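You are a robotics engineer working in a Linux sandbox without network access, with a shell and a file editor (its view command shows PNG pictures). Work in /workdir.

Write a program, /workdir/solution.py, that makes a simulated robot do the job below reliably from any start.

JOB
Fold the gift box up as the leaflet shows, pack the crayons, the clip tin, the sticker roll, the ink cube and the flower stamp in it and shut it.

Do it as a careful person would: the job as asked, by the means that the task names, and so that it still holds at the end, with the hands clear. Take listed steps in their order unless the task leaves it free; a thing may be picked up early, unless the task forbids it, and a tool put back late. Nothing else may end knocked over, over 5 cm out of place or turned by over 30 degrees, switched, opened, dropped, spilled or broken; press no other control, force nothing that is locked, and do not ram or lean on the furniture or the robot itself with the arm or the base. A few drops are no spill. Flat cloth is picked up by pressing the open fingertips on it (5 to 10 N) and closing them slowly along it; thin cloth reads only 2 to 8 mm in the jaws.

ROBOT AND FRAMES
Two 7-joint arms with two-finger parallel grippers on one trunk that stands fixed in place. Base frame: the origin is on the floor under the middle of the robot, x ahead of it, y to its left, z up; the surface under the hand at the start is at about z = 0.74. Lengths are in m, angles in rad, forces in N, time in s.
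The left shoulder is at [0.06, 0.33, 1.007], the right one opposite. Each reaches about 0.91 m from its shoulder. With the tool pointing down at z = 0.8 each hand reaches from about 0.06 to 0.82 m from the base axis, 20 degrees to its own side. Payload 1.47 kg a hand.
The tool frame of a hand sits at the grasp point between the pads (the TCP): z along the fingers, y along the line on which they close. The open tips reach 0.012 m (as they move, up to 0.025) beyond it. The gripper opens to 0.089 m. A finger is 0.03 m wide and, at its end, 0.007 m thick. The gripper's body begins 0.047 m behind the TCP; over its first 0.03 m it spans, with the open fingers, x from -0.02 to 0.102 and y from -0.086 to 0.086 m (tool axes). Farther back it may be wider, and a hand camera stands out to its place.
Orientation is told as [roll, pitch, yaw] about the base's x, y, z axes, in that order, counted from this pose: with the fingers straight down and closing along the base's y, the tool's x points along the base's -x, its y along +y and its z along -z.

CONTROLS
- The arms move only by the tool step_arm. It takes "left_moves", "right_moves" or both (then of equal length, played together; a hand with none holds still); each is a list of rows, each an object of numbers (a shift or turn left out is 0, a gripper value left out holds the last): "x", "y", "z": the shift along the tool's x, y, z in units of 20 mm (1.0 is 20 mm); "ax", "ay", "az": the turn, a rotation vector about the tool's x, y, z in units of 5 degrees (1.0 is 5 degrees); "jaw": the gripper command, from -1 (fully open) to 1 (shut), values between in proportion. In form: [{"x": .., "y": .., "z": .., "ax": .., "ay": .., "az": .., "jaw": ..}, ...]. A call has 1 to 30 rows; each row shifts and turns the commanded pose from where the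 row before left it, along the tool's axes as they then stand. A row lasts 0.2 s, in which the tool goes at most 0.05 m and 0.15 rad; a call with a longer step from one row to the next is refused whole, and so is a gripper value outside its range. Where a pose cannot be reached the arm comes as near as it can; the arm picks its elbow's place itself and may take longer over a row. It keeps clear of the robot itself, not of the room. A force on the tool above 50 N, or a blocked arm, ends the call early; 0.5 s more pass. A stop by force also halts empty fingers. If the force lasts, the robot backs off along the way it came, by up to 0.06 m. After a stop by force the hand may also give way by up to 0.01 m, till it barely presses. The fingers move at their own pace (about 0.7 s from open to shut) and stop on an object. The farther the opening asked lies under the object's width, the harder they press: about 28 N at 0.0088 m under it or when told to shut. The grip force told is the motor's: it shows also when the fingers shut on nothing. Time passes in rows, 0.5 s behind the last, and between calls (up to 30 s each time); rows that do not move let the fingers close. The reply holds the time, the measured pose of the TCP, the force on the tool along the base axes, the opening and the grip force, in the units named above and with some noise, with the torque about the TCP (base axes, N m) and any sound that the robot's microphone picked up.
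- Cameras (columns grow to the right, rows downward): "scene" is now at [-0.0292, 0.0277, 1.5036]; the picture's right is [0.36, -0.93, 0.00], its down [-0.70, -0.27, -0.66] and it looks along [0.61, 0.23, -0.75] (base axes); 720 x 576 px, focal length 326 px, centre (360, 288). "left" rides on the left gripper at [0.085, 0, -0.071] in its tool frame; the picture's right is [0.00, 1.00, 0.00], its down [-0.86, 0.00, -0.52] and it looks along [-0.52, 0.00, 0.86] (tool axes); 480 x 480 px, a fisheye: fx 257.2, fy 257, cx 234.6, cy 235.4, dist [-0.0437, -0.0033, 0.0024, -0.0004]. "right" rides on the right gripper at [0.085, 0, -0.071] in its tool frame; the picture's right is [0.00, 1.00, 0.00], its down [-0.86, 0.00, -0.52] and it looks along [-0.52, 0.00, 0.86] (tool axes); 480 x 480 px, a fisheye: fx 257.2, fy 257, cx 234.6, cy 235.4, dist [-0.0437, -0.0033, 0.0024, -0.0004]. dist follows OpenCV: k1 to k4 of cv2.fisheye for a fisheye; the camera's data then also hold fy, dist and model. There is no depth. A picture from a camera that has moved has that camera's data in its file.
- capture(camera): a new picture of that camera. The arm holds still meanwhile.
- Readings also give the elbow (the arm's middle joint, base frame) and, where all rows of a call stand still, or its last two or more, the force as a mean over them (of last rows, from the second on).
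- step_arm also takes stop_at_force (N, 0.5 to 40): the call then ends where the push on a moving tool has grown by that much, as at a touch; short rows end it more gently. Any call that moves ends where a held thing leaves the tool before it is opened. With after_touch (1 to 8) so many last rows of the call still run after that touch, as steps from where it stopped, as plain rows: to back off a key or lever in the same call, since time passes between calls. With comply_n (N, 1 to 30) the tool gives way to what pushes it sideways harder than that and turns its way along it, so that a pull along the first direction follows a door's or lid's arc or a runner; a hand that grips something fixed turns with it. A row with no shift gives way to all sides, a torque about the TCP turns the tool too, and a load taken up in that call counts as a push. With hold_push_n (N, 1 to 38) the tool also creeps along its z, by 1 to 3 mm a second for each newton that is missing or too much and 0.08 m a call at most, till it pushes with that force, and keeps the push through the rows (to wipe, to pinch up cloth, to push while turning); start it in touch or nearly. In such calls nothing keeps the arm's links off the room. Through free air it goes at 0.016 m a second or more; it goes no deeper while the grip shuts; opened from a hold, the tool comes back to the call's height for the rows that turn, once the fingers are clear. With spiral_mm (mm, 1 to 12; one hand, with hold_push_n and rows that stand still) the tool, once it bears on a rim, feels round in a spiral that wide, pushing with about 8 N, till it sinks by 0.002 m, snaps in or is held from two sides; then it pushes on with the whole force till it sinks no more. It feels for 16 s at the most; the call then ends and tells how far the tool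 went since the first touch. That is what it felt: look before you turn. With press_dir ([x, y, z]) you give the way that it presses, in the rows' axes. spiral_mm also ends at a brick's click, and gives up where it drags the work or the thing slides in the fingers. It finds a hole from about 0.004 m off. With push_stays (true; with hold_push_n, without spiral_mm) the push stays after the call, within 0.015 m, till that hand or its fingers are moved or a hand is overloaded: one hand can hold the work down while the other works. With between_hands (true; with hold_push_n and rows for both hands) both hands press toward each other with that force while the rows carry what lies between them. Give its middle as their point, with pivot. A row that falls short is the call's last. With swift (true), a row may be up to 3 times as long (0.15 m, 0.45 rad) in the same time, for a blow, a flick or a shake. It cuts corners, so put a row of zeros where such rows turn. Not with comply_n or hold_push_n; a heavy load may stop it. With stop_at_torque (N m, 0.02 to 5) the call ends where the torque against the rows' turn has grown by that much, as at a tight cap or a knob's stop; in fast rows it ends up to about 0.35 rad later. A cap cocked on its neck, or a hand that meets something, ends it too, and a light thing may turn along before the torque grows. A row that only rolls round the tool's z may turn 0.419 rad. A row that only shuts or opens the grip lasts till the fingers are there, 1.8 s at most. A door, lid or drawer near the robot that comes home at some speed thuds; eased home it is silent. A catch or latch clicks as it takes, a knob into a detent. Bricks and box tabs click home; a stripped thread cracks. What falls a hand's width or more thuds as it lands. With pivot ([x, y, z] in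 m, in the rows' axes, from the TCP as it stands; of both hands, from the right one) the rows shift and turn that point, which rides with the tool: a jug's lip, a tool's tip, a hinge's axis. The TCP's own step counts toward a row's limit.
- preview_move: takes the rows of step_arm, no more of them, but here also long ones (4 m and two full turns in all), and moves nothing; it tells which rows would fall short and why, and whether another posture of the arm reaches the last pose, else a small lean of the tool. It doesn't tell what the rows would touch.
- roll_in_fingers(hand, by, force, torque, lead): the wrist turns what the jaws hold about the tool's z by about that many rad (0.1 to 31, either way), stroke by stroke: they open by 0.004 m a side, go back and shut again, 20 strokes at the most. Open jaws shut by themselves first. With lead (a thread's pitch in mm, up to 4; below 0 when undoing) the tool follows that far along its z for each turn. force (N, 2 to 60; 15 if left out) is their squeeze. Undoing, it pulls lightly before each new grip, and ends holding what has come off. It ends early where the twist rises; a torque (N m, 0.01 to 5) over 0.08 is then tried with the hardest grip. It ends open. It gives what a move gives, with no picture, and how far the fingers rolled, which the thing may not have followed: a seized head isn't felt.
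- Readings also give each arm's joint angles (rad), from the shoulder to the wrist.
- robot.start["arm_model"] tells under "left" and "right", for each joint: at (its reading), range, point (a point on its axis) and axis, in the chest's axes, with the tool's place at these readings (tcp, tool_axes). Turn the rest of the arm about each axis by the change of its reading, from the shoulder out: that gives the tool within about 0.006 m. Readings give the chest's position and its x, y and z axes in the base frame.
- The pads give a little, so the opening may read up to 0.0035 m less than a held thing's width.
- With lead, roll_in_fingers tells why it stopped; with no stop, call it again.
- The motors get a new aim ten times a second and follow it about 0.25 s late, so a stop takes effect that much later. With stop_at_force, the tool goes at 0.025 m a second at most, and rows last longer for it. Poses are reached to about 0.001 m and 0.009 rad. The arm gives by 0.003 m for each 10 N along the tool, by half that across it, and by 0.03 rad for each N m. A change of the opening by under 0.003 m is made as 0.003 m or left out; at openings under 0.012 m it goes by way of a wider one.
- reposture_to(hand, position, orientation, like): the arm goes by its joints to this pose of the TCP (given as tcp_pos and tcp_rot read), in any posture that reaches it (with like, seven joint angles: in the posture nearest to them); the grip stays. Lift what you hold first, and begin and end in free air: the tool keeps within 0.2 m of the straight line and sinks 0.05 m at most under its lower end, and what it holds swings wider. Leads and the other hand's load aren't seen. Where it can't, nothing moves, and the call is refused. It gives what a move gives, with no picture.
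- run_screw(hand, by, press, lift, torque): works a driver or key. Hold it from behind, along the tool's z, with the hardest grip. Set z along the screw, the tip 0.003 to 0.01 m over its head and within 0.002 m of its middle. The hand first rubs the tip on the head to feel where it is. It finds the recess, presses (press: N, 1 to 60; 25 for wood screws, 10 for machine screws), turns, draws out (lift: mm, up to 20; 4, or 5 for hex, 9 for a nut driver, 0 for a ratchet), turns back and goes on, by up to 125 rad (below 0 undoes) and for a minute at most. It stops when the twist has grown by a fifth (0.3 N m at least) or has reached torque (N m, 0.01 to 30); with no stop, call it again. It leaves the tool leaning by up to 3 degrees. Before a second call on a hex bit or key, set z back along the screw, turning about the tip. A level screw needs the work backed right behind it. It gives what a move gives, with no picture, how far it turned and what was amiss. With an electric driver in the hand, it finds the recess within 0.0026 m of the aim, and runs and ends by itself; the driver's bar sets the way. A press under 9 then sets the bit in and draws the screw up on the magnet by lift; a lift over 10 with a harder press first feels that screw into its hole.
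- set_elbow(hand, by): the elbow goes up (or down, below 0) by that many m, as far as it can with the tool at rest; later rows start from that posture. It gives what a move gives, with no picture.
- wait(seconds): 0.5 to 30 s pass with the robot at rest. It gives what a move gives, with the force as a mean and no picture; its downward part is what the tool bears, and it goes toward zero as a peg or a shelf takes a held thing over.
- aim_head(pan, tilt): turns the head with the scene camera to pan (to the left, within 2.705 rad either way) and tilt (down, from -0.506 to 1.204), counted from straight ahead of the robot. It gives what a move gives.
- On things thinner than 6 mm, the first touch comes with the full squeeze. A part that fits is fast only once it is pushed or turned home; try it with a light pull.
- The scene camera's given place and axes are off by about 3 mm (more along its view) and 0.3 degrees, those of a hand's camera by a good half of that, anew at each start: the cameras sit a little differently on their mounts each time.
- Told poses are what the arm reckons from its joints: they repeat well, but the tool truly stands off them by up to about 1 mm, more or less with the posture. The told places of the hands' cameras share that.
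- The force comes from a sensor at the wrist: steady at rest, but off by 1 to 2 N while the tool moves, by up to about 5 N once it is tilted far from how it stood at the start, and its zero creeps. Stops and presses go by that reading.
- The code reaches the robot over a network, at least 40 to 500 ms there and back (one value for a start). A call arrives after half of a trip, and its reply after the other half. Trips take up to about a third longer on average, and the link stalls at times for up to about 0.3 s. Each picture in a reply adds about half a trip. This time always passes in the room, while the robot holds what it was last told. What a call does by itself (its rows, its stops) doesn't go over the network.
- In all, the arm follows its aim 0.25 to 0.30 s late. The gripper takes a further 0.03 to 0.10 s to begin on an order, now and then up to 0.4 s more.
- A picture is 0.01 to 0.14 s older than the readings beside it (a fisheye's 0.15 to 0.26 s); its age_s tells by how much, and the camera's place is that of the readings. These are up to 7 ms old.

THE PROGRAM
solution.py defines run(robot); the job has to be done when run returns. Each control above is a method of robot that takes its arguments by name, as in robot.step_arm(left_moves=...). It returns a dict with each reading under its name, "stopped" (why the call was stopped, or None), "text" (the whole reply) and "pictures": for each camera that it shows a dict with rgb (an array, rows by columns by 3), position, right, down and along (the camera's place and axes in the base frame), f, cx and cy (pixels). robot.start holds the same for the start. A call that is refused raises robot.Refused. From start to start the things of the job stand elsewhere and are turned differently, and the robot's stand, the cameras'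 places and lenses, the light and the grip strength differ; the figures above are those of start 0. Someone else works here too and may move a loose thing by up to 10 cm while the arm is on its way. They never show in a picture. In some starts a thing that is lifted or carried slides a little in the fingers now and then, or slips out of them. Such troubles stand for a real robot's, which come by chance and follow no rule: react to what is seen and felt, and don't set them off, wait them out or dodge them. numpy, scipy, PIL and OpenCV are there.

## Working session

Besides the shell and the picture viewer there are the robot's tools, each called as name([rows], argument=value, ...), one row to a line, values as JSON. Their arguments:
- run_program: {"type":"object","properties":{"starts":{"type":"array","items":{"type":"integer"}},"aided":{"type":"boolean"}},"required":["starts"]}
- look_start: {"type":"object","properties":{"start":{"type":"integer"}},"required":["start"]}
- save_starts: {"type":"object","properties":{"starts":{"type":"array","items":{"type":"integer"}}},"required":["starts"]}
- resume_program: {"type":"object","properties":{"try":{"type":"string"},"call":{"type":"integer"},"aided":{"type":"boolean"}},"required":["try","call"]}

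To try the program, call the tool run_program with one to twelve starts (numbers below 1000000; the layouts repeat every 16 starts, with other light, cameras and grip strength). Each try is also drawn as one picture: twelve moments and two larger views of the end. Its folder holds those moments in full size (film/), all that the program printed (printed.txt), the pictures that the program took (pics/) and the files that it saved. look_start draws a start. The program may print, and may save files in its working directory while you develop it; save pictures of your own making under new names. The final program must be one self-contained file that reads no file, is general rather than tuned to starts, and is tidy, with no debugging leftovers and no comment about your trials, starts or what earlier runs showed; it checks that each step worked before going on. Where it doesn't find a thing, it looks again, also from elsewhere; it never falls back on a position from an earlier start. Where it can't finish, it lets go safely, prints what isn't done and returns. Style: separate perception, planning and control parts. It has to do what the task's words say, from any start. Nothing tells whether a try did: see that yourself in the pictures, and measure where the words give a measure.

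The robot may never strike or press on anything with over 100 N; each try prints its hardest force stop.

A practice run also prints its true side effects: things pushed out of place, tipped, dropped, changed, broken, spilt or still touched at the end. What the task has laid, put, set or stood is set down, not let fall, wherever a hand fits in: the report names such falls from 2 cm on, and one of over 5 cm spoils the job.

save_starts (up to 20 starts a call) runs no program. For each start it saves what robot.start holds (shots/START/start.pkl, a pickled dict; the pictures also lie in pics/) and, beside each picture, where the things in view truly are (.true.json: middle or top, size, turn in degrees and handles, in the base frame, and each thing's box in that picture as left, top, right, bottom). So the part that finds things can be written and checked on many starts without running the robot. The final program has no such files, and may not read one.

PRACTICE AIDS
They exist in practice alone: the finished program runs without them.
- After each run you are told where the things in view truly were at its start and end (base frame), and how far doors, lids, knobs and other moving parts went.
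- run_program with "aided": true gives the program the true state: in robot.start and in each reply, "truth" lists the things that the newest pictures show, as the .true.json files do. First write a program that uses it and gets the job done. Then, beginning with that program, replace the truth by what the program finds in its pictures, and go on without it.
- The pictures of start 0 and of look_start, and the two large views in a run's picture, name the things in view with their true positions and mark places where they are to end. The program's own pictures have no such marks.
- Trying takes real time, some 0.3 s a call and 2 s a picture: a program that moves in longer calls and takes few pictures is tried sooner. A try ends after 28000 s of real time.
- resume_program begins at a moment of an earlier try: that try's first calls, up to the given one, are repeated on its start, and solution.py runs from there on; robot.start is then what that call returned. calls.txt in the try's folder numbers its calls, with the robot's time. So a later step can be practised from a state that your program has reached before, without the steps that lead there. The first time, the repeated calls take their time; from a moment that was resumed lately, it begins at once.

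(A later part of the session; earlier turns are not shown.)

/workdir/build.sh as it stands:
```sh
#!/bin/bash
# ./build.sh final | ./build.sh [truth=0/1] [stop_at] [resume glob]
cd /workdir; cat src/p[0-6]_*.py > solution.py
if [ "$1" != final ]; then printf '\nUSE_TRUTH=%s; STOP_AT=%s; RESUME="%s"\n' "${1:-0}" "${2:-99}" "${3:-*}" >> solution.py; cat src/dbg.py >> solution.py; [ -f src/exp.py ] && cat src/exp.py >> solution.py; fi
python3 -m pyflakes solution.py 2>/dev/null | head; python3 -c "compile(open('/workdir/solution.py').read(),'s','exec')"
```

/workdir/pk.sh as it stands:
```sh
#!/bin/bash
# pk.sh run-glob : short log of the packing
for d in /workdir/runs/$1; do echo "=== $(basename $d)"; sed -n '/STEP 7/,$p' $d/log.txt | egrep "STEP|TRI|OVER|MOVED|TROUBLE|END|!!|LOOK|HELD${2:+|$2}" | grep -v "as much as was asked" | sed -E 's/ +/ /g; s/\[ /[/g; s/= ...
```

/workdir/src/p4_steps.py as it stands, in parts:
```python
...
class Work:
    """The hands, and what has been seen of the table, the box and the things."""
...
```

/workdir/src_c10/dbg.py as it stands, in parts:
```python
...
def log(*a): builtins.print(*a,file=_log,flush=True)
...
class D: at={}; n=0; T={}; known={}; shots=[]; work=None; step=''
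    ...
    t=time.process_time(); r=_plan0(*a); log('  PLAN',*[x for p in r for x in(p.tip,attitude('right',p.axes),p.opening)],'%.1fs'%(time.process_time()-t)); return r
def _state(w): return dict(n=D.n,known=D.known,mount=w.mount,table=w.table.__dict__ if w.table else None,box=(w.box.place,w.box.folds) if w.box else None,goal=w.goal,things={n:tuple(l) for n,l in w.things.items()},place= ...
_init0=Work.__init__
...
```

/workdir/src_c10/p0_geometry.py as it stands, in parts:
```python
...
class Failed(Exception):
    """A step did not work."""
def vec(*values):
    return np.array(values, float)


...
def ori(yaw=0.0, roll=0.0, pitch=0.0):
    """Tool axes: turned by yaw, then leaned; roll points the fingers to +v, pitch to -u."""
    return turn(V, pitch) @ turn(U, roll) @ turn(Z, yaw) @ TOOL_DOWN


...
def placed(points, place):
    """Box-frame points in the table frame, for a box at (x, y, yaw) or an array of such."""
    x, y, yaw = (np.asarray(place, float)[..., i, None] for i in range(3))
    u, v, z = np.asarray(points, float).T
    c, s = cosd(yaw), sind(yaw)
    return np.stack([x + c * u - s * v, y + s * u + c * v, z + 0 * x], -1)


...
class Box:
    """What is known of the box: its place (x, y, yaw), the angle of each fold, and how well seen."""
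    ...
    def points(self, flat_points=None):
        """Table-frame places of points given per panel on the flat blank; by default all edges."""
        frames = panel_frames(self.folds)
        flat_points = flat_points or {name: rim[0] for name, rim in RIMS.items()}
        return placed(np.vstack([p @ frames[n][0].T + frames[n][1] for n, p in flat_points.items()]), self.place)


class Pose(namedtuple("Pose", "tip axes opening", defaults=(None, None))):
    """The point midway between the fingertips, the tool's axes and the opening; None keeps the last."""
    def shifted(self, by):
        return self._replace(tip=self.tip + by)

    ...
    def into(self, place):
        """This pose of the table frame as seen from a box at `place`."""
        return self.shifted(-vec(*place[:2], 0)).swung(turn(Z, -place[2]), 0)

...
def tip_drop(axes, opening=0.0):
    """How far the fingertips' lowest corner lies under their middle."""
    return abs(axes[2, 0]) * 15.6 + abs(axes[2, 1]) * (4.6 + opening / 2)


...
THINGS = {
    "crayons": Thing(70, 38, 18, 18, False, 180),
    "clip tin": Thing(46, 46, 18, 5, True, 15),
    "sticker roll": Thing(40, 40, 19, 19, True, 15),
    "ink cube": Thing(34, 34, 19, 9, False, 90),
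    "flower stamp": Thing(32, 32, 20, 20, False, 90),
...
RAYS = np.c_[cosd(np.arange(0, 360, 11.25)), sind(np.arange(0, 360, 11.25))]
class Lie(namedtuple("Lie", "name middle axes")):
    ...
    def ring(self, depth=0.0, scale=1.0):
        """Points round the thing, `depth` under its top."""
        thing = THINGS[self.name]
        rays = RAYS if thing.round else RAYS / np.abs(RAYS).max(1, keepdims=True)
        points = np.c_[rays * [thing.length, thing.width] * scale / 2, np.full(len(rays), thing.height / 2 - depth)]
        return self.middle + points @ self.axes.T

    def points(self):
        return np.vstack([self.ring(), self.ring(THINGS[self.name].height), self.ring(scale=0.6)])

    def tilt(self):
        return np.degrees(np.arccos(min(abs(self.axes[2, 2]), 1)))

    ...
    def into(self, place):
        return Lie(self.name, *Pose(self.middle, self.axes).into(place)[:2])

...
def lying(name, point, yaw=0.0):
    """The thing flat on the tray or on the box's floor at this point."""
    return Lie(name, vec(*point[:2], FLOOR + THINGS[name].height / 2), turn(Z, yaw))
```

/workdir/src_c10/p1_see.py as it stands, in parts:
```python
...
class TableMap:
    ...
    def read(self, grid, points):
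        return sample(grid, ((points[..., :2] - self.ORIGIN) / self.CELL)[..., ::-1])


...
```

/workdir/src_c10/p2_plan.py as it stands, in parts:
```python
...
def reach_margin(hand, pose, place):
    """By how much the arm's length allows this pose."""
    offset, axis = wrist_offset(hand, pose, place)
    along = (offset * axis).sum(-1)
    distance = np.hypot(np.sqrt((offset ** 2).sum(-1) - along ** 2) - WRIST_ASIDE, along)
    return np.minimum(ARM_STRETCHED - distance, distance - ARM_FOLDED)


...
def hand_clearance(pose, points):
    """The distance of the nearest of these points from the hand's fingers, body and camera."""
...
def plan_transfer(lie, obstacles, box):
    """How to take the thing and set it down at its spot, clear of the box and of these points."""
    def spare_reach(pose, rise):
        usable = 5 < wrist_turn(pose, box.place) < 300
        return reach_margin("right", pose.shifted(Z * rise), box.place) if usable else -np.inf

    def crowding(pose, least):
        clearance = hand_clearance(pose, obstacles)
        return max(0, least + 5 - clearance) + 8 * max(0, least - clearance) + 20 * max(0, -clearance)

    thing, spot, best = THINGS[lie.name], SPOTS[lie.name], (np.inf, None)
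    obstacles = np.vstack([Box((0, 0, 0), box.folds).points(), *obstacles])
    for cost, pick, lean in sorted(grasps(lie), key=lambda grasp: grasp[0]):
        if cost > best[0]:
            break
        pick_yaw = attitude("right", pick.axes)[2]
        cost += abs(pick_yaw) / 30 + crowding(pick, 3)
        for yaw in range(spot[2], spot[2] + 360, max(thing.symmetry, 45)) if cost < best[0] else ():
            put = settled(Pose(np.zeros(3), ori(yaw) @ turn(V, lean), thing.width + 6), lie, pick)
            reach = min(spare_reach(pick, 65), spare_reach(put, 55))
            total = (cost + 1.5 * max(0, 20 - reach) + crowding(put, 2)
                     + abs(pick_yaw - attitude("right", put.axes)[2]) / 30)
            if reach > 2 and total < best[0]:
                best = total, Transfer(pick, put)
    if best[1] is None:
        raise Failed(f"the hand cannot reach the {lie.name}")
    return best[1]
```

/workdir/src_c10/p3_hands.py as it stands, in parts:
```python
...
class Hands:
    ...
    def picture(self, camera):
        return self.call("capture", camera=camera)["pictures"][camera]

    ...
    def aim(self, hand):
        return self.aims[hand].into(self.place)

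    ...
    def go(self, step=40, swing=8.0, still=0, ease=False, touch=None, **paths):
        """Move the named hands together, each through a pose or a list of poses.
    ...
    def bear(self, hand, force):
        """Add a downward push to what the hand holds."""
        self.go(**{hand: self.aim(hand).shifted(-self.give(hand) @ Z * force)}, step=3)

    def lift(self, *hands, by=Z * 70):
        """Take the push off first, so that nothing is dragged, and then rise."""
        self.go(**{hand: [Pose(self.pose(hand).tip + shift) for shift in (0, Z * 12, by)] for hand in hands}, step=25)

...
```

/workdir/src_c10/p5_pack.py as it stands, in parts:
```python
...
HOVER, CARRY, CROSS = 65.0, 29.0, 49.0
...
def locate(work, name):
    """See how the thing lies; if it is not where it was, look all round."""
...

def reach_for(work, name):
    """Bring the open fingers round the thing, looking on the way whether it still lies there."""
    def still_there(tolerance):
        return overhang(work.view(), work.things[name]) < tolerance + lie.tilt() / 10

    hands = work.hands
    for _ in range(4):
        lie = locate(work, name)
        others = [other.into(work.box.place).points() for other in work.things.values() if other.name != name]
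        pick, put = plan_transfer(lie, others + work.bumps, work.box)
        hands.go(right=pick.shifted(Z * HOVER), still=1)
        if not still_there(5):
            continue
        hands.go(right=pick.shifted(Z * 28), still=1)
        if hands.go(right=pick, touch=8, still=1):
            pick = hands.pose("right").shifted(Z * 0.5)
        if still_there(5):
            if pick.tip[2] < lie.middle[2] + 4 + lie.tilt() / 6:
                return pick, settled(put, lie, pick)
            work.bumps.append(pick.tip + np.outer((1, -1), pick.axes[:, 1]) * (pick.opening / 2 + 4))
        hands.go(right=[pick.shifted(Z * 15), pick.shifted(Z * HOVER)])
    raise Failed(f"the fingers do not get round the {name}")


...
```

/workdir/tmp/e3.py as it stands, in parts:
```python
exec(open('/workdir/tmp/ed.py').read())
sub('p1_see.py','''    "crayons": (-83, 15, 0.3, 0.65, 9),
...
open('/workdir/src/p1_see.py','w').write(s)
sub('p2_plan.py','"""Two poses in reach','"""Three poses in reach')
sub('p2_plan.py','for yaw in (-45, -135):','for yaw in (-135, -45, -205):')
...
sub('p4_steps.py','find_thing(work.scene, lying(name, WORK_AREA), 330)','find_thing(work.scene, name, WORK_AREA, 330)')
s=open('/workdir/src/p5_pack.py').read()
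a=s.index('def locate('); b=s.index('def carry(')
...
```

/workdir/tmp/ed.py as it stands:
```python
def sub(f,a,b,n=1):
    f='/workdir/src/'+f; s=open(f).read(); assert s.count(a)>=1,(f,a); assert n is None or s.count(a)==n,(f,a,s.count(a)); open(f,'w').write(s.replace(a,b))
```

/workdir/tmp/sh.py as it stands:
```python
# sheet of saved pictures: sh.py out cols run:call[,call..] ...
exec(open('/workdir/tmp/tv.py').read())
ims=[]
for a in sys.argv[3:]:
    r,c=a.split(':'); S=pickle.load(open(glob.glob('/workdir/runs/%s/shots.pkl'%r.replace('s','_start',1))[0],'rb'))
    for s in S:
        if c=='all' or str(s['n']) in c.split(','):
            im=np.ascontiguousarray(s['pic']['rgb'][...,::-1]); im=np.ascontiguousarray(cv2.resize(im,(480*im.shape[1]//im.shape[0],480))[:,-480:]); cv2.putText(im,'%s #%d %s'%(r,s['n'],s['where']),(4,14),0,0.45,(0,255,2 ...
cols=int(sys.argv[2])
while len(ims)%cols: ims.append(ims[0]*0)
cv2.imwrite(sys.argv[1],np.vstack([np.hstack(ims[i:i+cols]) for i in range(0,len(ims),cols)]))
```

```bash
cd /workdir; sed -n '/STEP 7/,$p' runs/073_start104/log.txt | egrep "PLAN|reach_for.*,[012][0-9]\.[0-9] F|reach_for.*,[0-9]\.[0-9] F|MOVED|TROUB" | cut -c1-130 | head -48; python3 tmp/sh.py tmp/a.png 3 073s104:175,177,180,183,191,194
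```

```text
  PLAN [ 170.6 -270.7    9.5] [  0.   -0.  -93.3] 56 [ 25.  -43.    8.9] [  0.  -0. -90.] 44 0.0s
  MOVED crayons [630. -88.  13. -94.   0.] [ 600. -140.   13.  -93.    0.]
  PLAN [ 140.5 -322.3    9.5] [  0.   -0.  -93.1] 48 [ 25.  -43.    8.9] [  0.  -0. -90.] 44 0.0s
#182 reach_for<pack |r 141.0,-322.2,23.3 F -0.3,0.2,0.6 o48.0 |  -0,0 y-0 t0
  PLAN [ 140.2 -335.5    9.5] [  0.   -0.  -92.8] 56 [ 25.  -55.    8.9] [  0.  -0. -90.] 44 0.0s
#193 reach_for<pack |r 140.4,-335.5,23.1 F -0.3,0.0,0.8 o56.4 |  -0,0 y-0 t0
  PLAN [ 140.3 -335.5    9.5] [  0.   -0.  -92.7] 56 [ 25.  -55.    8.9] [  0.  -0. -90.] 44 0.0s
#204 reach_for<pack |r 140.8,-335.6,23.1 F -0.1,0.1,0.1 o55.6 |  -0,0 y-0 t0
== TROUBLE pack the crayons Failed('the fingers do not get round the crayons')
  PLAN [ 140.5 -323.2    9.5] [  0.   -0.  -92.7] 48 [ 25.  -43.    8.9] [  0.  -0. -90.] 44 0.0s
#226 reach_for<pack |r 141.0,-322.8,23.2 F -0.3,0.5,0.5 o47.5 |  -1,-0 y-0 t0
  PLAN [ 140.6 -323.5   11.5] [-14.    0.7 -92.9] 48 [ 25.  -43.   10.8] [-14.  -0. -90.] 44 0.0s
#237 reach_for<pack |r 141.9,-322.3,26.5 F 0.0,0.6,1.0 o48.0 |  -1,0 y-0 t0
  PLAN [ 139.9 -335.1   13.1] [ 21.   -1.  -92.8] 48 [ 25.  -55.   12.4] [ 21.   0. -90.] 44 0.0s
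#248 reach_for<pack |r 141.3,-334.9,19.2 F 0.3,-0.5,-0.2 o48.0 |  -1,-0 y-0 t0
  PLAN [ 140.7 -323.4   10.5] [  7.   -0.3 -92.7] 56 [ 25.  -43.    9.8] [  7.   0. -90.] 44 0.0s
#259 reach_for<pack |r 141.3,-323.1,24.1 F -0.1,-0.6,0.1 o55.9 |  -1,-0 y-0 t0
== TROUBLE pack the crayons Failed('the fingers do not get round the crayons')
  PLAN [ 140.5 -323.6    9.5] [  0.   -0.  -93.2] 56 [ 25.  -43.    8.9] [  0.  -0. -90.] 44 0.0s
#281 reach_for<pack |r 140.4,-323.7,23.2 F -0.9,0.0,1.1 o55.9 |  -0,-0 y-0 t0
  PLAN [ 140.6 -323.8    9.5] [  0.  -0. -93.] 56 [ 25.  -43.    8.9] [  0.  -0. -90.] 44 0.0s
#292 reach_for<pack |r 141.4,-323.9,23.1 F -0.7,0.1,1.5 o55.9 |  -0,-0 y-0 t0
  PLAN [ 140.5 -323.3    9.5] [  0.   -0.  -92.8] 56 [ 25.  -43.    8.9] [  0.  -0. -90.] 44 0.0s
#303 reach_for<pack |r 140.9,-323.1,23.3 F 0.1,-0.4,0.9 o55.6 |  -0,-0 y-0 t0
  PLAN [ 140.9 -323.7    9.5] [  0.   -0.  -92.5] 56 [ 25.  -43.    8.9] [  0.  -0. -90.] 44 0.0s
#314 reach_for<pack |r 141.1,-323.5,23.2 F 0.1,-0.2,0.9 o55.6 |  -0,-0 y-0 t0
== TROUBLE pack the crayons Failed('the fingers do not get round the crayons')
  PLAN [ 140.8 -323.3    9.6] [  0.  -0. -93.] 56 [ 25.  -43.    8.9] [  0.  -0. -90.] 44 0.0s
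#336 reach_for<pack |r 141.1,-323.0,23.2 F 0.1,0.2,1.0 o56.4 |  -0,-0 y-0 t0
  PLAN [ 140.7 -323.5    9.5] [  0.   -0.  -92.9] 56 [ 25.  -43.    8.9] [  0.  -0. -90.] 44 0.0s
#347 reach_for<pack |r 141.2,-323.8,23.4 F 0.2,-0.6,0.8 o55.6 |  -0,-0 y-0 t0
  PLAN [ 140.8 -323.3   10.5] [  7.   -0.4 -93.1] 56 [ 25.  -43.    9.8] [  7.   0. -90.] 44 0.0s
#358 reach_for<pack |r 141.4,-323.7,24.4 F -0.0,-0.5,0.4 o56.4 |  -0,-0 y-0 t0
  PLAN [ 140.8 -323.2   10.5] [  7.   -0.4 -92.9] 56 [ 25.  -43.    9.8] [  7.   0. -90.] 44 0.0s
#369 reach_for<pack |r 141.6,-323.0,24.4 F -0.4,-0.6,1.1 o55.9 |  -0,-0 y-0 t0
== TROUBLE pack the crayons Failed('the fingers do not get round the crayons')
  PLAN [ 140.8 -311.5    9.5] [  0.   -0.  -93.1] 48 [ 25.  -31.    8.9] [  0.  -0. -90.] 44 0.0s
#391 reach_for<pack |r 141.9,-311.8,23.2 F -0.3,-0.4,-0.1 o47.5 |  -0,0 y-0 t0
  PLAN [ 139.8 -335.5   13.1] [ 21.   -1.  -92.7] 48 [ 25.  -55.   12.6] [ 21.   0. -90.] 44 0.0s
  MOVED sticker roll [ 552. -133.   13.  -89.    0.] [ 549. -131.   13.  -88.    0.]
#402 reach_for<pack |r 141.7,-335.7,17.3 F 0.5,-1.0,-0.8 o48.0 |  -0,-0 y-0 t0
  PLAN [ 139.8 -335.3   13.1] [ 21.   -1.1 -93. ] 48 [ 25.  -55.   12.4] [ 21.   0. -90.] 44 0.0s
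#413 reach_for<pack |r 139.2,-335.7,13.3 F 0.1,-1.3,-0.7 o47.5 |  -0,-0 y-0 t0
  PLAN [  20.3 -226.1    9.5] [  0.   -0.  -47.3] 64 [23.  25.   8.8] [  0.  -0. -90.] 52 0.1s
#436 reach_for<pack |r 20.1,-226.1,9.1 F -0.2,-0.2,0.1 o63.6 |  -0,0 y-0 t0
  PLAN [  92.1 -313.3    9.5] [ 0.  -0.  -5.7] 58 [-29.   49.    8.8] [ 0. -0.  0.] 46 0.1s
#457 reach_for<pack |r 92.4,-313.3,9.1 F -0.1,-0.4,-0.2 o58.0 |  -1,0 y0 t0
  PLAN [  18.8 -313.9    9.5] [ 0.  -0.  -6.5] 52 [-29.   -5.    8.8] [ 0. -0.  0.] 40 0.0s
```

View /workdir/tmp/a.png

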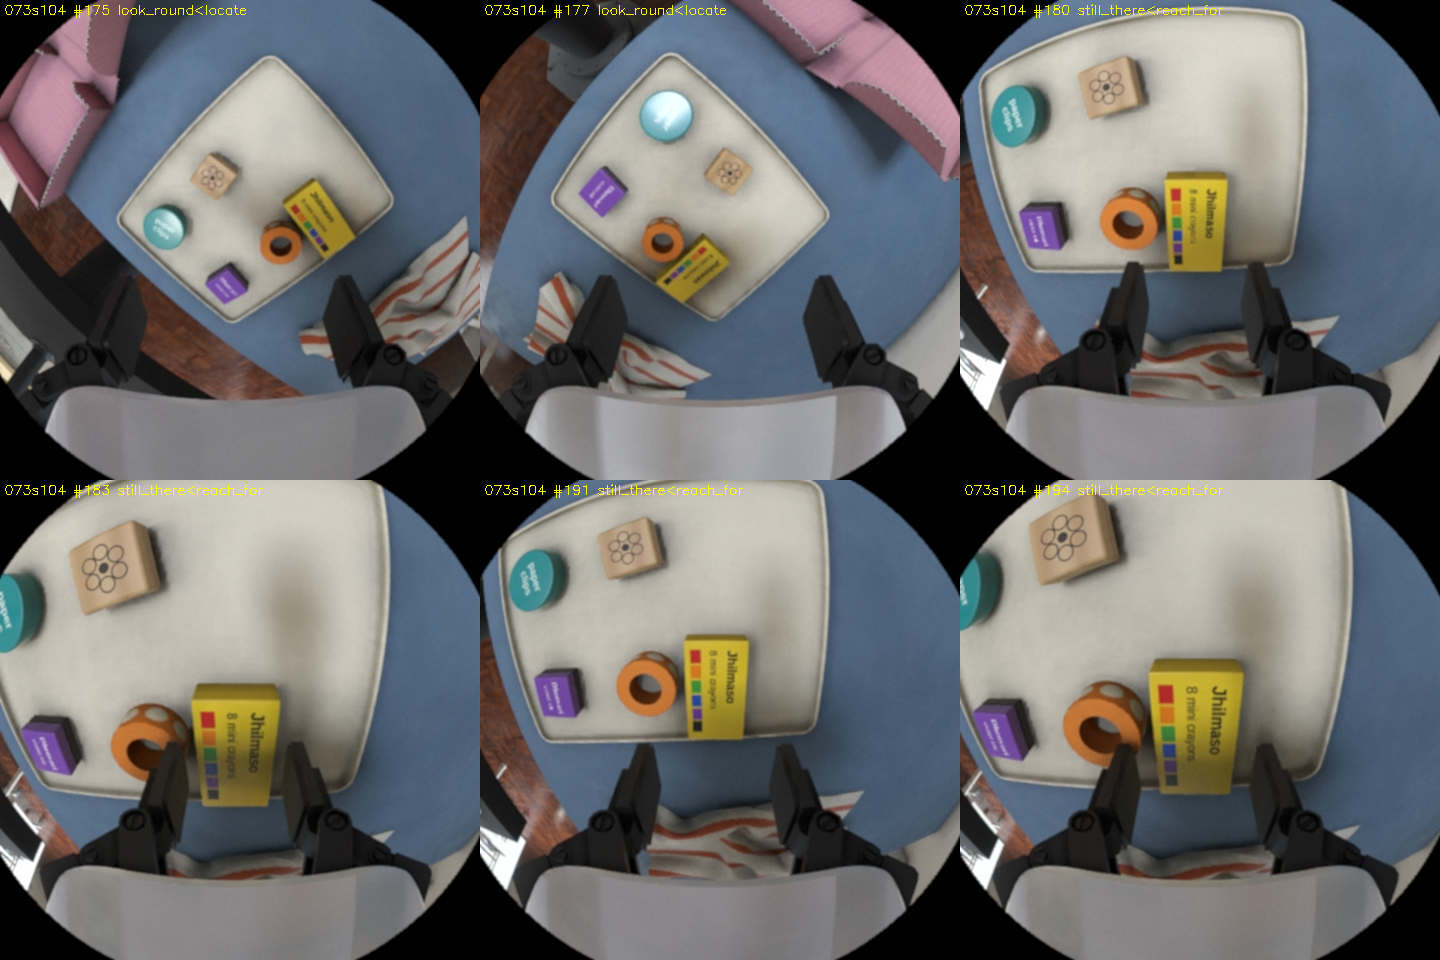

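```bash
cd /workdir; python3 - <<'E'
exec(open('/workdir/tmp/ed.py').read())
sub('p2_plan.py','''    """How to take the thing and set it down at its spot, clear of the box and of these points."""
''','''    """How to take the thing and set it down at its spot, clear of these points."""
''')
sub('p2_plan.py','''    obstacles = np.vstack([Box((0, 0, 0), box.folds).points(), *obstacles])
''','')
sub('p2_plan.py','''        raise Failed(f"the hand cannot reach the {lie.name}")
    return best[1]
''','''        raise Failed(f"the hand cannot reach the {lie.name}")
    return best[1]


def way_clear(lie, pick, obstacles, box, table):
    """If the fingers have no room at `pick`, a shift of the thing that gives them some; else None."""
    def room(shift):
        return min(hand_clearance(pick.shifted(shift), obstacles), 12)

    def merit(shift):
        way = np.vstack([lie.ring() + shift * share for share in (0.25, 0.5, 0.75, 1)])
        gap = np.linalg.norm(way[:, None, :2] - low[:, :2], axis=2).min()
        rim = table.read(table.room, placed([lie.middle, *lie.ring() + shift], box.place))
        return (room(shift) + 3 * min(gap, 5) + min((rim * np.sign(rim[0])).min(), 10) - np.linalg.norm(shift) / 10
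                + min(reach_margin("right", pick.shifted(shift + Z * 65), box.place), 10))

    if room(0) > 2.5 or lie.tilt() > 12:
        return None
    low = obstacles[obstacles[:, 2] < 50]
    best = max((vec(*ray, 0) * length for ray in RAYS[::2] for length in (15, 30, 45)), key=merit)
    return best if room(best) > room(0) + 3 else None
''')
sub('p5_pack.py','''def reach_for(work, name):
''','''def draw_clear(hands, lie, pick, shift):
    """Put the shut fingertips on the thing and draw it along."""
    top = Pose(lie.middle + Z * (THINGS[lie.name].height / 2 + tip_drop(pick.axes)), pick.axes, 0)
    hands.go(right=[top.shifted(Z * 40), top.shifted(Z * 10)], step=15, still=2)
    hands.go(right=top.shifted(-Z * 4), touch=3, still=1)
    hands.bear("right", 3)
    hands.go(right=hands.aim("right").shifted(shift), touch=12, still=1)
    hands.lift("right")


def reach_for(work, name):
''')
sub('p5_pack.py','''    for _ in range(4):
        lie = locate(work, name)
        others = [other.into(work.box.place).points() for other in work.things.values() if other.name != name]
        pick, put = plan_transfer(lie, others + work.bumps, work.box)
        hands.go(right=pick.shifted(Z * HOVER), still=1)
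        if not still_there(5):
            continue
''','''    for count in range(5):
        lie = locate(work, name)
        others = [other.into(work.box.place).points() for other in work.things.values() if other.name != name]
        obstacles = np.vstack([Box((0, 0, 0), work.box.folds).points(), *others, *work.bumps])
        pick, put = plan_transfer(lie, obstacles, work.box)
        hands.go(right=pick.shifted(Z * HOVER), still=1)
        if not still_there(5):
            continue
        shift = way_clear(lie, pick, obstacles, work.box, work.table) if count < 3 else None
        if shift is not None:
            draw_clear(hands, lie, pick, shift)
            continue
''')
sub('dbg.py','''def _state(w):''','''_way0=way_clear
def way_clear(*a):
    r=_way0(*a)
    if r is not None: log('  DRAW',r)
    return r
def _state(w):''')
E
./build.sh 0 9 '073_start104'; sed -i 's/STEP|TRI|OVER/STEP|DRAW|TRI|OVER/' pk.sh
```

```text
(no output)
```

resume_program(try="073_start104", call=166, aided=true)

```text
start 104: the program ran to its end; ended at 981 s after 335 calls; force stops 0; side effects: none; picture: runs/074_start104/film.png
truly, at the start (base frame, m): gift box middle [0.564, 0.188, 0.741], turned -112.0 degrees; crayons middle [0.63, -0.088, 0.753], turned -94.0 degrees; gift box inside top [0.566, 0.187, 0.743], turned -112.0 degrees; clip tin middle [0.48, -0.044, 0.753], turned -80.0 degrees; sticker roll middle [0.555, -0.133, 0.753], turned -90.0 degrees; ink cube middle [0.48, -0.134, 0.753], turned -96.0 degrees; flower stamp middle [0.555, -0.043, 0.754], turned -82.0 degrees; cream goods tray middle [0.555, -0.088, 0.745], turned -90.0 degrees; rag middle [0.627, -0.367, 0.75], its own corners [[0.486, -0.267, 0.741], [0.488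, -0.44, 0.744], [0.773, -0.489, 0.741], [0.762, -0.275, 0.741]], 58% lying open; gift box right front ear middle [0.433, 0.12, 0.741], turned to -0.0 degrees (shut 90.0, open 0.0); gift box wall top middle [0.455, 0.233, 0.741], turned to -0.0 degrees (shut 90.0, open 0.0); gift box front wall middle [0.478, 0.224, 0.741], turned to -0.0 degrees (shut 90.0, open 0.0); gift box inner wall middle [0.433, 0.242, 0.741], turned to 0.0 degrees (shut 90.0, open 0.0); gift box right side middle [0.521, 0.083, 0.741], turned to 0.0 degrees (shut 90.0, open 0.0); gift box left front ear middle [0.519, 0.329, 0.741], turned to -0.0 degrees (shut 90.0, open 0.0); gift box right back ear middle [0.607, 0.048, 0.741], turned to 0.0 degrees (shut 90.0, open 0.0)
truly, at the end (base frame, m): gift box middle [0.458, 0.182, 0.741], turned -90.0 degrees; crayons middle [0.603, -0.139, 0.753], turned -93.0 degrees; gift box inside top [0.459, 0.182, 0.743], turned -90.0 degrees; clip tin middle [0.48, -0.044, 0.753], turned -79.0 degrees; sticker roll middle [0.553, -0.132, 0.753], turned -92.0 degrees; ink cube middle [0.481, -0.134, 0.753], turned -95.0 degrees; flower stamp middle [0.555, -0.043, 0.754], turned -81.0 degrees; gift box right side middle [0.458, 0.09, 0.763], turned to 88.8 degrees (shut 90.0, open 0.0); gift box left side middle [0.458, 0.274, 0.763], turned to 88.8 degrees (shut 90.0, open 0.0); gift box right lid wing middle [0.603, 0.096, 0.828], turned to 91.5 degrees (shut 90.0, open 0.0); gift box right back ear middle [0.527, 0.115, 0.763], turned to 86.7 degrees (shut 90.0, open 0.0); gift box right front ear middle [0.389, 0.118, 0.764], turned to 89.5 degrees (shut 90.0, open 0.0); gift box left front ear middle [0.389, 0.247, 0.764], turned to 89.5 degrees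 (shut 90.0, open 0.0); gift box left lid wing middle [0.603, 0.269, 0.828], turned to 91.8 degrees (shut 90.0, open 0.0); gift box left back ear middle [0.527, 0.25, 0.763], turned to 87.5 degrees (shut 90.0, open 0.0); gift box wall top middle [0.389, 0.182, 0.785], turned to 83.7 degrees (shut 90.0, open 0.0)
truly, parts that move: gift box right front ear turns from 90 (shut) to 0 (open) degrees: -0 at the start, -49.1 to 159 on the way, 89.5 at the end; gift box wall top turns from 90 (shut) to 0 (open) degrees: -0 at the start, -0 to 98.1 on the way, 83.7 at the end; gift box front wall turns from 90 (shut) to 0 (open) degrees: -0 at the start, -0 to 90.8 on the way, 89.3 at the end; gift box inner wall turns from 90 (shut) to 0 (open) degrees: 0 at the start, 0 to 111 on the way, 95.3 at the end; gift box right side turns from 90 (shut) to 0 (open) degrees: 0 at the start, -0.1 to 152.4 on the way, 88.8 at the end; gift box left front ear turns from 90 (shut) to 0 (open) degrees: -0 at the start, -71.6 to 157.8 on the way, 89.5 at the end; gift box right back ear turns from 90 (shut) to 0 (open) degrees: 0 at the start, -49 to 166.8 on the way, 86.7 at the end; gift box left side turns from 90 (shut) to 0 (open) degrees: 0 at the start, -0.1 to 158.8 on the way, 88.8 at the end
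Trouble while trying to pack the crayons: the fingers do not get round the crayons.
Trouble while trying to pack the crayons: the fingers do not get round the crayons.
Trouble while trying to pack the crayons: the fingers do not get round the crayons.
Trouble while trying to pack the crayons: the fingers do not get round the crayons.
Trouble while trying to pack the crayons: the fingers do not get round the crayons.
Not done: pack the crayons; pack the clip tin; pack the sticker roll; pack the ink cube; pack the flower stamp; shut the lid.
```

```bash
cd /workdir; sed -n '/STEP 7/,$p' runs/074_start104/log.txt | cut -c1-150 | sed -n 12,62p
```

```text
  TRI [[0.6], [0.4]] crayons [ 140.6 -322.5   12.5] mis 0.53 err [-0.6  0.1 -0.5] yaw 0 tilt 0/0 0.0s
#178 reposture<set_right_elbow |  -0,0 y-0 t0
  PLAN [ 140.  -334.5   13.1] [ 21.   -1.  -92.8] 56 [ 25.  -55.   12.5] [ 21.   0. -90.] 44 0.0s
#179 reach_for<pack |r 139.8,-334.7,78.0 F 0.7,-0.7,-0.6 o55.9 |  -0,0 y-0 t0
  OVER 0.8
  DRAW [30.  0.  0.]
#181 draw_clear<reach_for |r 140.9,-322.7,36.9 F 0.2,-0.7,-0.4 o0.0 |  -0,0 y-0 t0
#182 draw_clear<reach_for |r 140.7,-322.6,27.5 F 0.5,-0.7,0.1 o0.0 |  -0,0 y-0 t0
    !! stopped in row 2 (right hand): the force on the tool changed by as much as was asked; the commanded pose now lies on the row's line, as far alo
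#183 bear<draw_clear |r 140.8,-322.6,27.5 F 1.1,-0.5,2.6 o0.0 |  -0,0 y-0 t0
#184 draw_clear<reach_for |r 151.9,-324.4,27.5 F -0.6,-2.0,3.0 o0.0 |  -0,0 y-0 t0
    !! stopped in row 1 (right hand): the force on the tool changed by as much as was asked; the commanded pose now lies on the row's line, as far alo
#185 lift<draw_clear |r 150.2,-323.2,94.9 F 0.5,-0.5,-0.8 o0.0 |  -0,0 y-0 t0
#186 look_round<locate |r 99.4,-321.5,148.2 F 0.4,0.2,-0.3 o88.8 |  -0,0 y-0 t0
    drift right [-0.6  1.  -1.7]
#188 look_round<locate |r 99.2,-321.5,148.2 F 0.3,-0.1,-0.2 o88.8 |  -0,0 y-0 t0
    drift right [-0.8  1.  -1.7]
  TRI [[0.5], [0.4]] crayons [ 140.9 -323.6   12.5] mis 0.48 err [-0.3 -1.  -0.5] yaw 0 tilt 0/0 0.0s
#190 reposture<set_right_elbow |  -0,0 y-0 t0
  PLAN [ 140.3 -335.6    9.5] [  0.  -0. -93.] 56 [ 25.  -55.    8.8] [  0.  -0. -90.] 44 0.0s
#191 reach_for<pack |r 140.0,-335.3,73.8 F -0.4,0.3,-0.1 o55.9 |  -0,0 y-0 t0
  OVER 0.7
  DRAW [30.  0.  0.]
#193 draw_clear<reach_for |r 140.2,-323.6,31.3 F -0.2,0.4,0.0 o0.0 |  -0,0 y-0 t0
#194 draw_clear<reach_for |r 140.8,-323.1,21.9 F -0.3,0.1,0.5 o0.0 |  -0,0 y-0 t0
    !! stopped in row 2 (right hand): the force on the tool changed by as much as was asked; the commanded pose now lies on the row's line, as far alo
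#195 bear<draw_clear |r 140.9,-323.1,21.9 F 0.4,0.1,2.7 o0.0 |  -0,0 y-0 t0
#196 draw_clear<reach_for |r 154.6,-324.5,21.9 F -0.7,-1.3,3.8 o0.0 |  -0,0 y-0 t0
    !! stopped in row 1 (right hand): the force on the tool changed by as much as was asked; the commanded pose now lies on the row's line, as far alo
#197 lift<draw_clear |r 154.2,-324.3,89.5 F -0.3,0.3,-0.2 o0.0 |  -0,0 y-0 t0
#198 look_round<locate |r 99.3,-323.1,147.9 F 0.1,-0.1,-0.4 o88.8 |  -0,0 y-0 t0
    drift right [-0.7  0.5 -2. ]
#200 look_round<locate |r 99.3,-322.8,148.4 F -0.2,0.0,-0.4 o88.8 |  -0,0 y-0 t0
    drift right [-0.7  0.8 -1.5]
  TRI [[0.5], [0.4]] crayons [ 140.9 -323.4   12.5] mis 0.51 err [-0.2 -0.8 -0.5] yaw 0 tilt 0/0 0.0s
#202 reposture<set_right_elbow |  -0,0 y-0 t0
  PLAN [ 140.3 -335.4   10.5] [  7.   -0.4 -93. ] 56 [ 25.  -55.    9.8] [  7.   0. -90.] 44 0.0s
#203 reach_for<pack |r 140.2,-335.4,75.4 F -0.1,-0.1,-0.4 o55.9 |  -0,0 y-0 t0
  OVER 0.2
#205 reach_for<pack |r 140.3,-335.0,38.5 F 0.2,-0.1,-0.2 o55.6 |  -0,0 y-0 t0
#206 reach_for<pack |r 140.9,-335.4,22.8 F 0.0,0.0,0.4 o55.9 |  -0,0 y-0 t0
    !! stopped in row 1 (right hand): the force on the tool changed by as much as was asked; the commanded pose now lies on the row's line, as far alo
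  OVER -0.1
#208 reach_for<pack |r 139.6,-335.2,88.4 F -0.2,0.2,-0.9 o55.6 |  -0,0 y-0 t0
#209 look_round<locate |r 99.3,-322.8,149.7 F 0.5,0.1,-0.1 o88.3 |  -0,0 y-0 t0
#211 look_round<locate |r 99.2,-322.1,149.6 F -0.0,-0.5,-0.2 o88.3 |  -0,0 y-0 t0
  TRI [[0.5], [0.4]] crayons [ 141.1 -323.7   12.5] mis 0.47 err [-0.1 -1.1 -0.5] yaw 0 tilt 0/0 0.0s
#213 reposture<set_right_elbow |  -0,0 y-0 t0
  PLAN [ 140.6 -335.7    9.5] [  0.   -0.  -92.7] 56 [ 25.  -55.    8.9] [  0.  -0. -90.] 44 0.0s
#214 reach_for<pack |r 140.7,-335.5,74.1 F 0.1,0.4,-0.3 o55.9 |  -0,0 y-0 t0
  OVER 0.9
```

```bash
cd /workdir; cat > src/exp.py <<'E'

def run(robot):
    work=Work(robot); hands=work.hands; D.step='x'
    hands.go(right=Pose(vec(100,-270,150),ori(-90),0))
    hands.picture('right')
    for name,shift in (('flower stamp',vec(24,0,0)),('crayons',vec(0,24,0)),('crayons',vec(24,0,0)),('clip tin',vec(0,-24,0))):
        hands.picture('right')
        c=D.at[name]; lie=lying(name,c[:3],c[3]).into(hands.place); log(name,lie.middle)
        top=Pose(lie.middle+Z*THINGS[name].height/2,ori(-90),0)
        hands.go(right=[top.shifted(Z*40),top.shifted(Z*10)],step=15,still=2)
        hands.go(right=top.shifted(-Z*4),touch=3,still=1)
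        hands.bear('right',4)
        for k in range(6):
            hands.go(right=hands.aim('right').shifted(shift/6),still=1); log('   ',D.at[name])
        hands.lift('right'); hands.picture('right'); log('   after',D.at[name])
E
./build.sh 0 99 '074_start104'
```

```text
(no output)
```

resume_program(try="073_start104", call=178, aided=true)

```text
start 104: the program ran to its end; ended at 490 s after 51 calls; force stops 0; side effects: none; picture: runs/075_start104/film.png
truly, at the start (base frame, m): gift box middle [0.564, 0.188, 0.741], turned -112.0 degrees; crayons middle [0.63, -0.088, 0.753], turned -94.0 degrees; gift box inside top [0.566, 0.187, 0.743], turned -112.0 degrees; clip tin middle [0.48, -0.044, 0.753], turned -80.0 degrees; sticker roll middle [0.555, -0.133, 0.753], turned -90.0 degrees; ink cube middle [0.48, -0.134, 0.753], turned -96.0 degrees; flower stamp middle [0.555, -0.043, 0.754], turned -82.0 degrees; cream goods tray middle [0.555, -0.088, 0.745], turned -90.0 degrees; rag middle [0.627, -0.367, 0.75], its own corners [[0.486, -0.267, 0.741], [0.488, -0.44, 0.744], [0.773, -0.489, 0.741], [0.762, -0.275, 0.741]], 58% lying open; gift box right front ear middle [0.433, 0.12, 0.741], turned to -0.0 degrees (shut 90.0, open 0.0); gift box wall top middle [0.455, 0.233, 0.741], turned to -0.0 degrees (shut 90.0, open 0.0); gift box front wall middle [0.478, 0.224, 0.741], turned to -0.0 degrees (shut 90.0, open 0.0); gift box inner wall middle [0.433, 0.242, 0.741], turned to 0.0 degrees (shut 90.0, open 0.0); gift box right side middle [0.521, 0.083, 0.741], turned to 0.0 degrees (shut 90.0, open 0.0); gift box left front ear middle [0.519, 0.329, 0.741], turned to -0.0 degrees (shut 90.0, open 0.0); gift box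 right back ear middle [0.607, 0.048, 0.741], turned to 0.0 degrees (shut 90.0, open 0.0)
truly, at the end (base frame, m): gift box middle [0.458, 0.182, 0.741], turned -90.0 degrees; crayons middle [0.601, -0.14, 0.753], turned -93.0 degrees; gift box inside top [0.459, 0.182, 0.743], turned -90.0 degrees; clip tin middle [0.48, -0.044, 0.753], turned -79.0 degrees; sticker roll middle [0.556, -0.133, 0.753], turned -89.0 degrees; ink cube middle [0.481, -0.134, 0.753], turned -95.0 degrees; flower stamp middle [0.555, -0.043, 0.754], turned -83.0 degrees; cream goods tray middle [0.556, -0.088, 0.745], turned -89.0 degrees; gift box right side middle [0.458, 0.09, 0.763], turned to 88.8 degrees (shut 90.0, open 0.0); gift box right lid wing middle [0.603, 0.096, 0.828], turned to 91.5 degrees (shut 90.0, open 0.0); gift box right back ear middle [0.527, 0.115, 0.763], turned to 86.7 degrees (shut 90.0, open 0.0); gift box right front ear middle [0.389, 0.118, 0.764], turned to 89.5 degrees (shut 90.0, open 0.0); gift box wall top middle [0.389, 0.182, 0.785], turned to 83.7 degrees (shut 90.0, open 0.0); gift box back wall middle [0.546, 0.182, 0.756], turned to 41.0 degrees (shut 90.0, open 0.0); gift box inner wall middle [0.393, 0.182, 0.764], turned to 95.3 degrees (shut 90.0, open 0.0); gift box front wall middle [0.386, 0.182, 0.763], turned to 89.3 degrees (shut 90.0, open 0.0)
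truly, parts that move: gift box right front ear turns from 90 (shut) to 0 (open) degrees: -0 at the start, -0 to 89.5 on the way, 89.5 at the end; gift box wall top turns from 90 (shut) to 0 (open) degrees: -0 at the start, -0 to 83.7 on the way, 83.7 at the end; gift box front wall turns from 90 (shut) to 0 (open) degrees: -0 at the start, -0 to 89.3 on the way, 89.3 at the end; gift box inner wall turns from 90 (shut) to 0 (open) degrees: 0 at the start, 0 to 95.3 on the way, 95.3 at the end; gift box right side turns from 90 (shut) to 0 (open) degrees: 0 at the start, 0 to 88.8 on the way, 88.8 at the end; gift box left front ear turns from 90 (shut) to 0 (open) degrees: -0 at the start, -0 to -0 on the way, -0 at the end; gift box right back ear turns from 90 (shut) to 0 (open) degrees: 0 at the start, 0 to 86.7 on the way, 86.7 at the end; gift box right lid wing turns from 90 (shut) to 0 (open) degrees: 91.5 at the start, 91.5 to 91.5 on the way, 91.5 at the end
```

```bash
cd /workdir; cut -c1-120 runs/075_start104/log.txt | sed 's/<module><_run_code//' | grep -v "stopped in"
```

```text
resume (np.float64(349.09999999999997), 7)
#167 _init<<module> |r 99.9,-270.5,150.0 F 0.2,-0.2,-0.7 o88.8 | B=41 SL=89 SR=89 Tk=53 eRB=87 wL=92 wR=92 box -0,-0 y-0
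#168  |r 100.6,-270.3,149.1 F 0.1,-0.0,-0.3 o0.0 | B=41 SL=89 SR=89 Tk=53 eRB=87 wL=92 wR=92 box -0,-0
flower stamp [  96.4 -225.5   13.5]
#171  |r 96.5,-225.5,32.5 F 0.0,0.1,-0.2 o0.0 | B=41 I=95 SR=89 Tk=53 eRB=87 eRF=90 wR=92 box -0,-0 y-
#172  |r 97.1,-224.7,24.1 F -0.1,0.2,0.0 o0.0 | B=41 I=95 SR=89 Tk=53 eRB=87 eRF=90 wR=92 box -0,-0 y-
#173 bear<<module> |r 96.7,-225.1,24.0 F -0.4,0.8,4.5 o0.0 | B=41 I=95 SR=89 Tk=53 eRB=87 eRF=90 wR=92 box -0,-0 y-0 t0
#174  |r 99.3,-224.6,23.7 F -3.1,-0.6,5.9 o0.0 | B=41 I=95 SR=89 Tk=53 eRB=87 eRF=90 wR=92 box -0,-0 y
    [555. -43.  14. -81.   0.]
#175  |r 102.5,-224.8,24.1 F -3.6,0.0,6.9 o0.0 | B=41 I=95 SR=89 Tk=53 eRB=87 eRF=90 wR=92 box -0,-0 y
    [555. -43.  14. -81.   0.]
#176  |r 107.4,-224.8,24.7 F -3.8,0.5,7.9 o0.0 | B=41 I=95 SR=89 Tk=53 eRB=87 eRF=90 wR=92 box -0,-0 y
    [556. -43.  15. -82.   5.]
#177  |r 113.2,-226.6,23.8 F -0.5,0.1,5.1 o0.0 | B=41 I=95 SR=89 Tk=53 eRB=87 eRF=90 wR=92 box -0,-0 y
    [555. -43.  14. -82.   0.]
  MOVED flower stamp [555. -43.  14. -82.   0.] [557. -43.  17. -82.  12.]
#178  |r 117.3,-226.6,24.0 F -0.2,0.3,6.0 o0.0 | B=41 I=95 SR=89 Tk=53 eRB=87 eRF=90 wR=92 box -0,-0 y
    [557. -43.  17. -82.  12.]
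  MOVED flower stamp [557. -43.  17. -82.  12.] [561. -43.  20. -83.  25.]
#179  |r 122.0,-226.4,23.6 F 0.8,0.2,5.0 o0.0 | B=41 SR=89 Tk=53 eRB=87 eRF=90 wL=92 wR=92 box -0,-0 y
    [561. -43.  20. -83.  25.]
  MOVED flower stamp [561. -43.  20. -83.  25.] [555. -43.  14. -83.   0.]
#180 lift<<module> |r 121.7,-226.0,93.7 F -0.4,0.4,-0.3 o0.0 | B=41 SR=89 Tk=53 eRB=87 eRF=90 wL=92 wR=92 box -0,-0 y-0 
   after [555. -43.  14. -83.   0.]
crayons [ 141.2 -322.6   12.5]
#183  |r 140.7,-322.9,31.3 F -0.2,0.1,-0.1 o0.0 | SL=89 SR=89 eLB=88 eRB=87 wL=92 wR=92 box -0,0 y-0 t
#184  |r 141.0,-322.8,22.0 F -0.1,0.1,0.2 o0.0 | SL=89 SR=89 eLB=88 eRB=87 wL=92 wR=92 box -0,0 y-0 t0
#185 bear<<module> |r 140.9,-322.8,21.9 F -0.7,0.9,5.0 o0.0 | SL=89 SR=89 eLB=88 eRB=87 wL=92 wR=92 box -0,0 y-0 t0
#186  |r 141.6,-321.4,22.0 F -1.6,-3.1,5.8 o0.0 | SL=89 SR=89 eLB=88 eRB=87 wL=92 wR=92 box -0,0 y-0 t
    [ 600. -140.   13.  -93.    0.]
#187  |r 141.5,-316.4,22.0 F -0.2,-2.8,5.9 o0.0 | SL=89 SR=89 eLB=88 eRB=87 wL=92 wR=92 box -0,0 y-0 t
    [ 600. -140.   13.  -93.    0.]
#188  |r 140.9,-312.3,22.0 F -0.3,-3.3,6.4 o0.0 | B=41 SL=89 SR=89 eRB=87 wL=92 wR=92 box -0,-0 y-0 t0
    [ 600. -140.   13.  -93.    0.]
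#189  |r 141.0,-308.6,21.9 F -0.4,-4.1,7.1 o0.0 | B=41 SL=89 SR=89 eRB=87 wL=92 wR=92 box -0,-0 y-0 t0
    [ 600. -140.   13.  -93.    0.]
#190  |r 140.7,-304.0,22.0 F -0.2,-3.4,7.3 o0.0 | B=41 SL=89 SR=89 eRB=87 wL=92 wR=92 box -0,-0 y-0 t0
    [ 600. -140.   13.  -93.    0.]
#191  |r 140.5,-299.4,22.0 F -1.0,-3.1,7.6 o0.0 | B=41 SL=89 SR=89 eRB=87 wL=92 wR=92 box -0,-0 y-0 t0
    [ 600. -139.   13.  -93.    0.]
#192 lift<<module> |r 140.2,-299.1,91.2 F -0.3,0.0,-0.4 o0.0 | SL=89 SR=89 Tk=53 eRB=87 wL=92 wR=92 box -0,0 y-0 t0
   after [ 600. -139.   13.  -93.    0.]
crayons [ 141.2 -321.6   12.5]
#195  |r 141.2,-321.5,31.2 F -0.5,0.4,-0.2 o0.0 | SL=89 SR=89 eLB=88 eRB=87 wL=92 wR=92 box -0,0 y-0 t
#196  |r 141.2,-321.8,22.1 F -0.3,0.1,0.5 o0.0 | SL=89 SR=89 eLB=88 eRB=87 wL=92 wR=92 box -0,0 y-0 t0
#197 bear<<module> |r 141.1,-321.7,22.0 F 0.2,1.1,2.8 o0.0 | SL=89 SR=89 eLB=88 eRB=87 wL=92 wR=92 box -0,0 y-0 t0
#198  |r 144.1,-321.5,22.0 F -3.1,-0.2,5.8 o0.0 | SL=89 SR=89 eLB=88 eRB=87 wL=92 wR=92 box -0,0 y-0 t
    [ 600. -139.   13.  -93.    0.]
#199  |r 147.5,-321.6,21.9 F -4.0,-0.4,6.5 o0.0 | SL=89 SR=89 eLB=88 eRB=87 wL=92 wR=92 box -0,0 y-0 t
    [ 600. -139.   13.  -93.    0.]
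#200  |r 151.7,-321.7,21.9 F -4.3,0.4,7.2 o0.0 | SL=89 SR=89 eLB=88 eRB=87 wL=92 wR=92 box -0,0 y-0 t0
    [ 600. -139.   13.  -93.    0.]
#201  |r 156.2,-321.9,21.9 F -3.3,-0.2,7.2 o0.0 | SL=89 SR=89 eLB=88 eRB=87 wL=92 wR=92 box -0,0 y-0 t
    [ 601. -139.   13.  -93.    1.]
  MOVED crayons [ 601. -139.   13.  -93.    1.] [ 603. -140.   17.  -93.   14.]
#202  |r 161.0,-322.2,23.5 F -2.9,-0.6,8.5 o0.0 | SL=89 SR=89 eLB=88 eRB=87 wL=92 wR=92 box -0,0 y-0 t
    [ 603. -140.   17.  -93.   14.]
#203  |r 165.4,-322.6,22.2 F -1.1,-0.4,5.9 o0.0 | SL=89 SR=89 eLB=88 eRB=87 wL=92 wR=92 box -0,0 y-0 t
    [ 602. -139.   16.  -93.   10.]
  MOVED crayons [ 602. -139.   16.  -93.   10.] [ 600. -139.   13.  -93.    0.]
#204 lift<<module> |r 165.3,-322.3,92.1 F 0.0,0.1,-0.3 o0.0 | SL=89 SR=89 Tk=53 eLB=88 eRB=87 wL=92 wR=92 box -0,0 y-0 t
   after [ 600. -139.   13.  -93.    0.]
clip tin [  21.4 -226.4   12.5]
#207  |r 21.4,-226.9,30.8 F -0.3,0.5,0.1 o0.0 | B=41 F=89 I=95 SR=89 T=84 eRB=87 wR=92 box -0,-0 y-0 t
#208  |r 21.2,-226.2,22.1 F -0.6,0.0,0.6 o0.0 | B=41 F=89 I=95 SR=89 T=84 eRB=87 wR=92 box -0,-0 y-0 t
#209 bear<<module> |r 21.2,-226.3,22.0 F 0.5,1.4,2.6 o0.0 | B=41 F=89 I=95 SR=89 T=84 eRB=87 wR=92 box -0,-0 y-0 t0
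#210  |r 21.3,-230.3,22.0 F -0.4,1.8,3.7 o0.0 | B=41 F=89 I=95 SR=89 T=84 eRB=87 wR=92 box -0,-0 y-0 t
    [480. -44.  13. -79.   0.]
#211  |r 20.9,-234.1,21.9 F 0.2,2.4,3.9 o0.0 | B=41 F=89 I=95 SR=89 T=84 eRB=87 wR=92 box -0,-0 y-0 t0
    [480. -44.  13. -79.   0.]
#212  |r 21.1,-237.5,22.0 F -1.3,2.8,4.6 o0.0 | B=41 F=89 I=95 SR=89 T=84 eRB=87 wR=92 box -0,-0 y-0 t
    [480. -44.  13. -79.   0.]
#213  |r 21.2,-241.9,21.9 F -1.0,2.8,4.4 o0.0 | B=41 F=89 I=95 SR=89 T=84 eRB=87 wR=92 box -0,-0 y-0 t
    [480. -44.  13. -79.   0.]
#214  |r 21.2,-246.5,22.0 F 0.1,2.8,4.1 o0.0 | B=41 F=89 I=95 SR=89 T=84 eRB=87 wR=92 box -0,-0 y-0 t0
    [480. -44.  13. -79.   0.]
#215  |r 20.9,-249.9,22.0 F -0.5,2.8,5.0 o0.0 | B=41 F=89 I=95 SR=89 T=84 eRB=87 wR=92 box -0,-0 y-0 t
    [480. -44.  13. -79.   0.]
#216 lift<<module> |r 20.8,-250.4,91.0 F -0.0,-0.1,-0.2 o0.0 | B=41 F=89 I=95 SR=89 T=84 eRB=87 wR=92 box -0,-0 y-0 t0
   after [480. -44.  13. -79.   0.]
```

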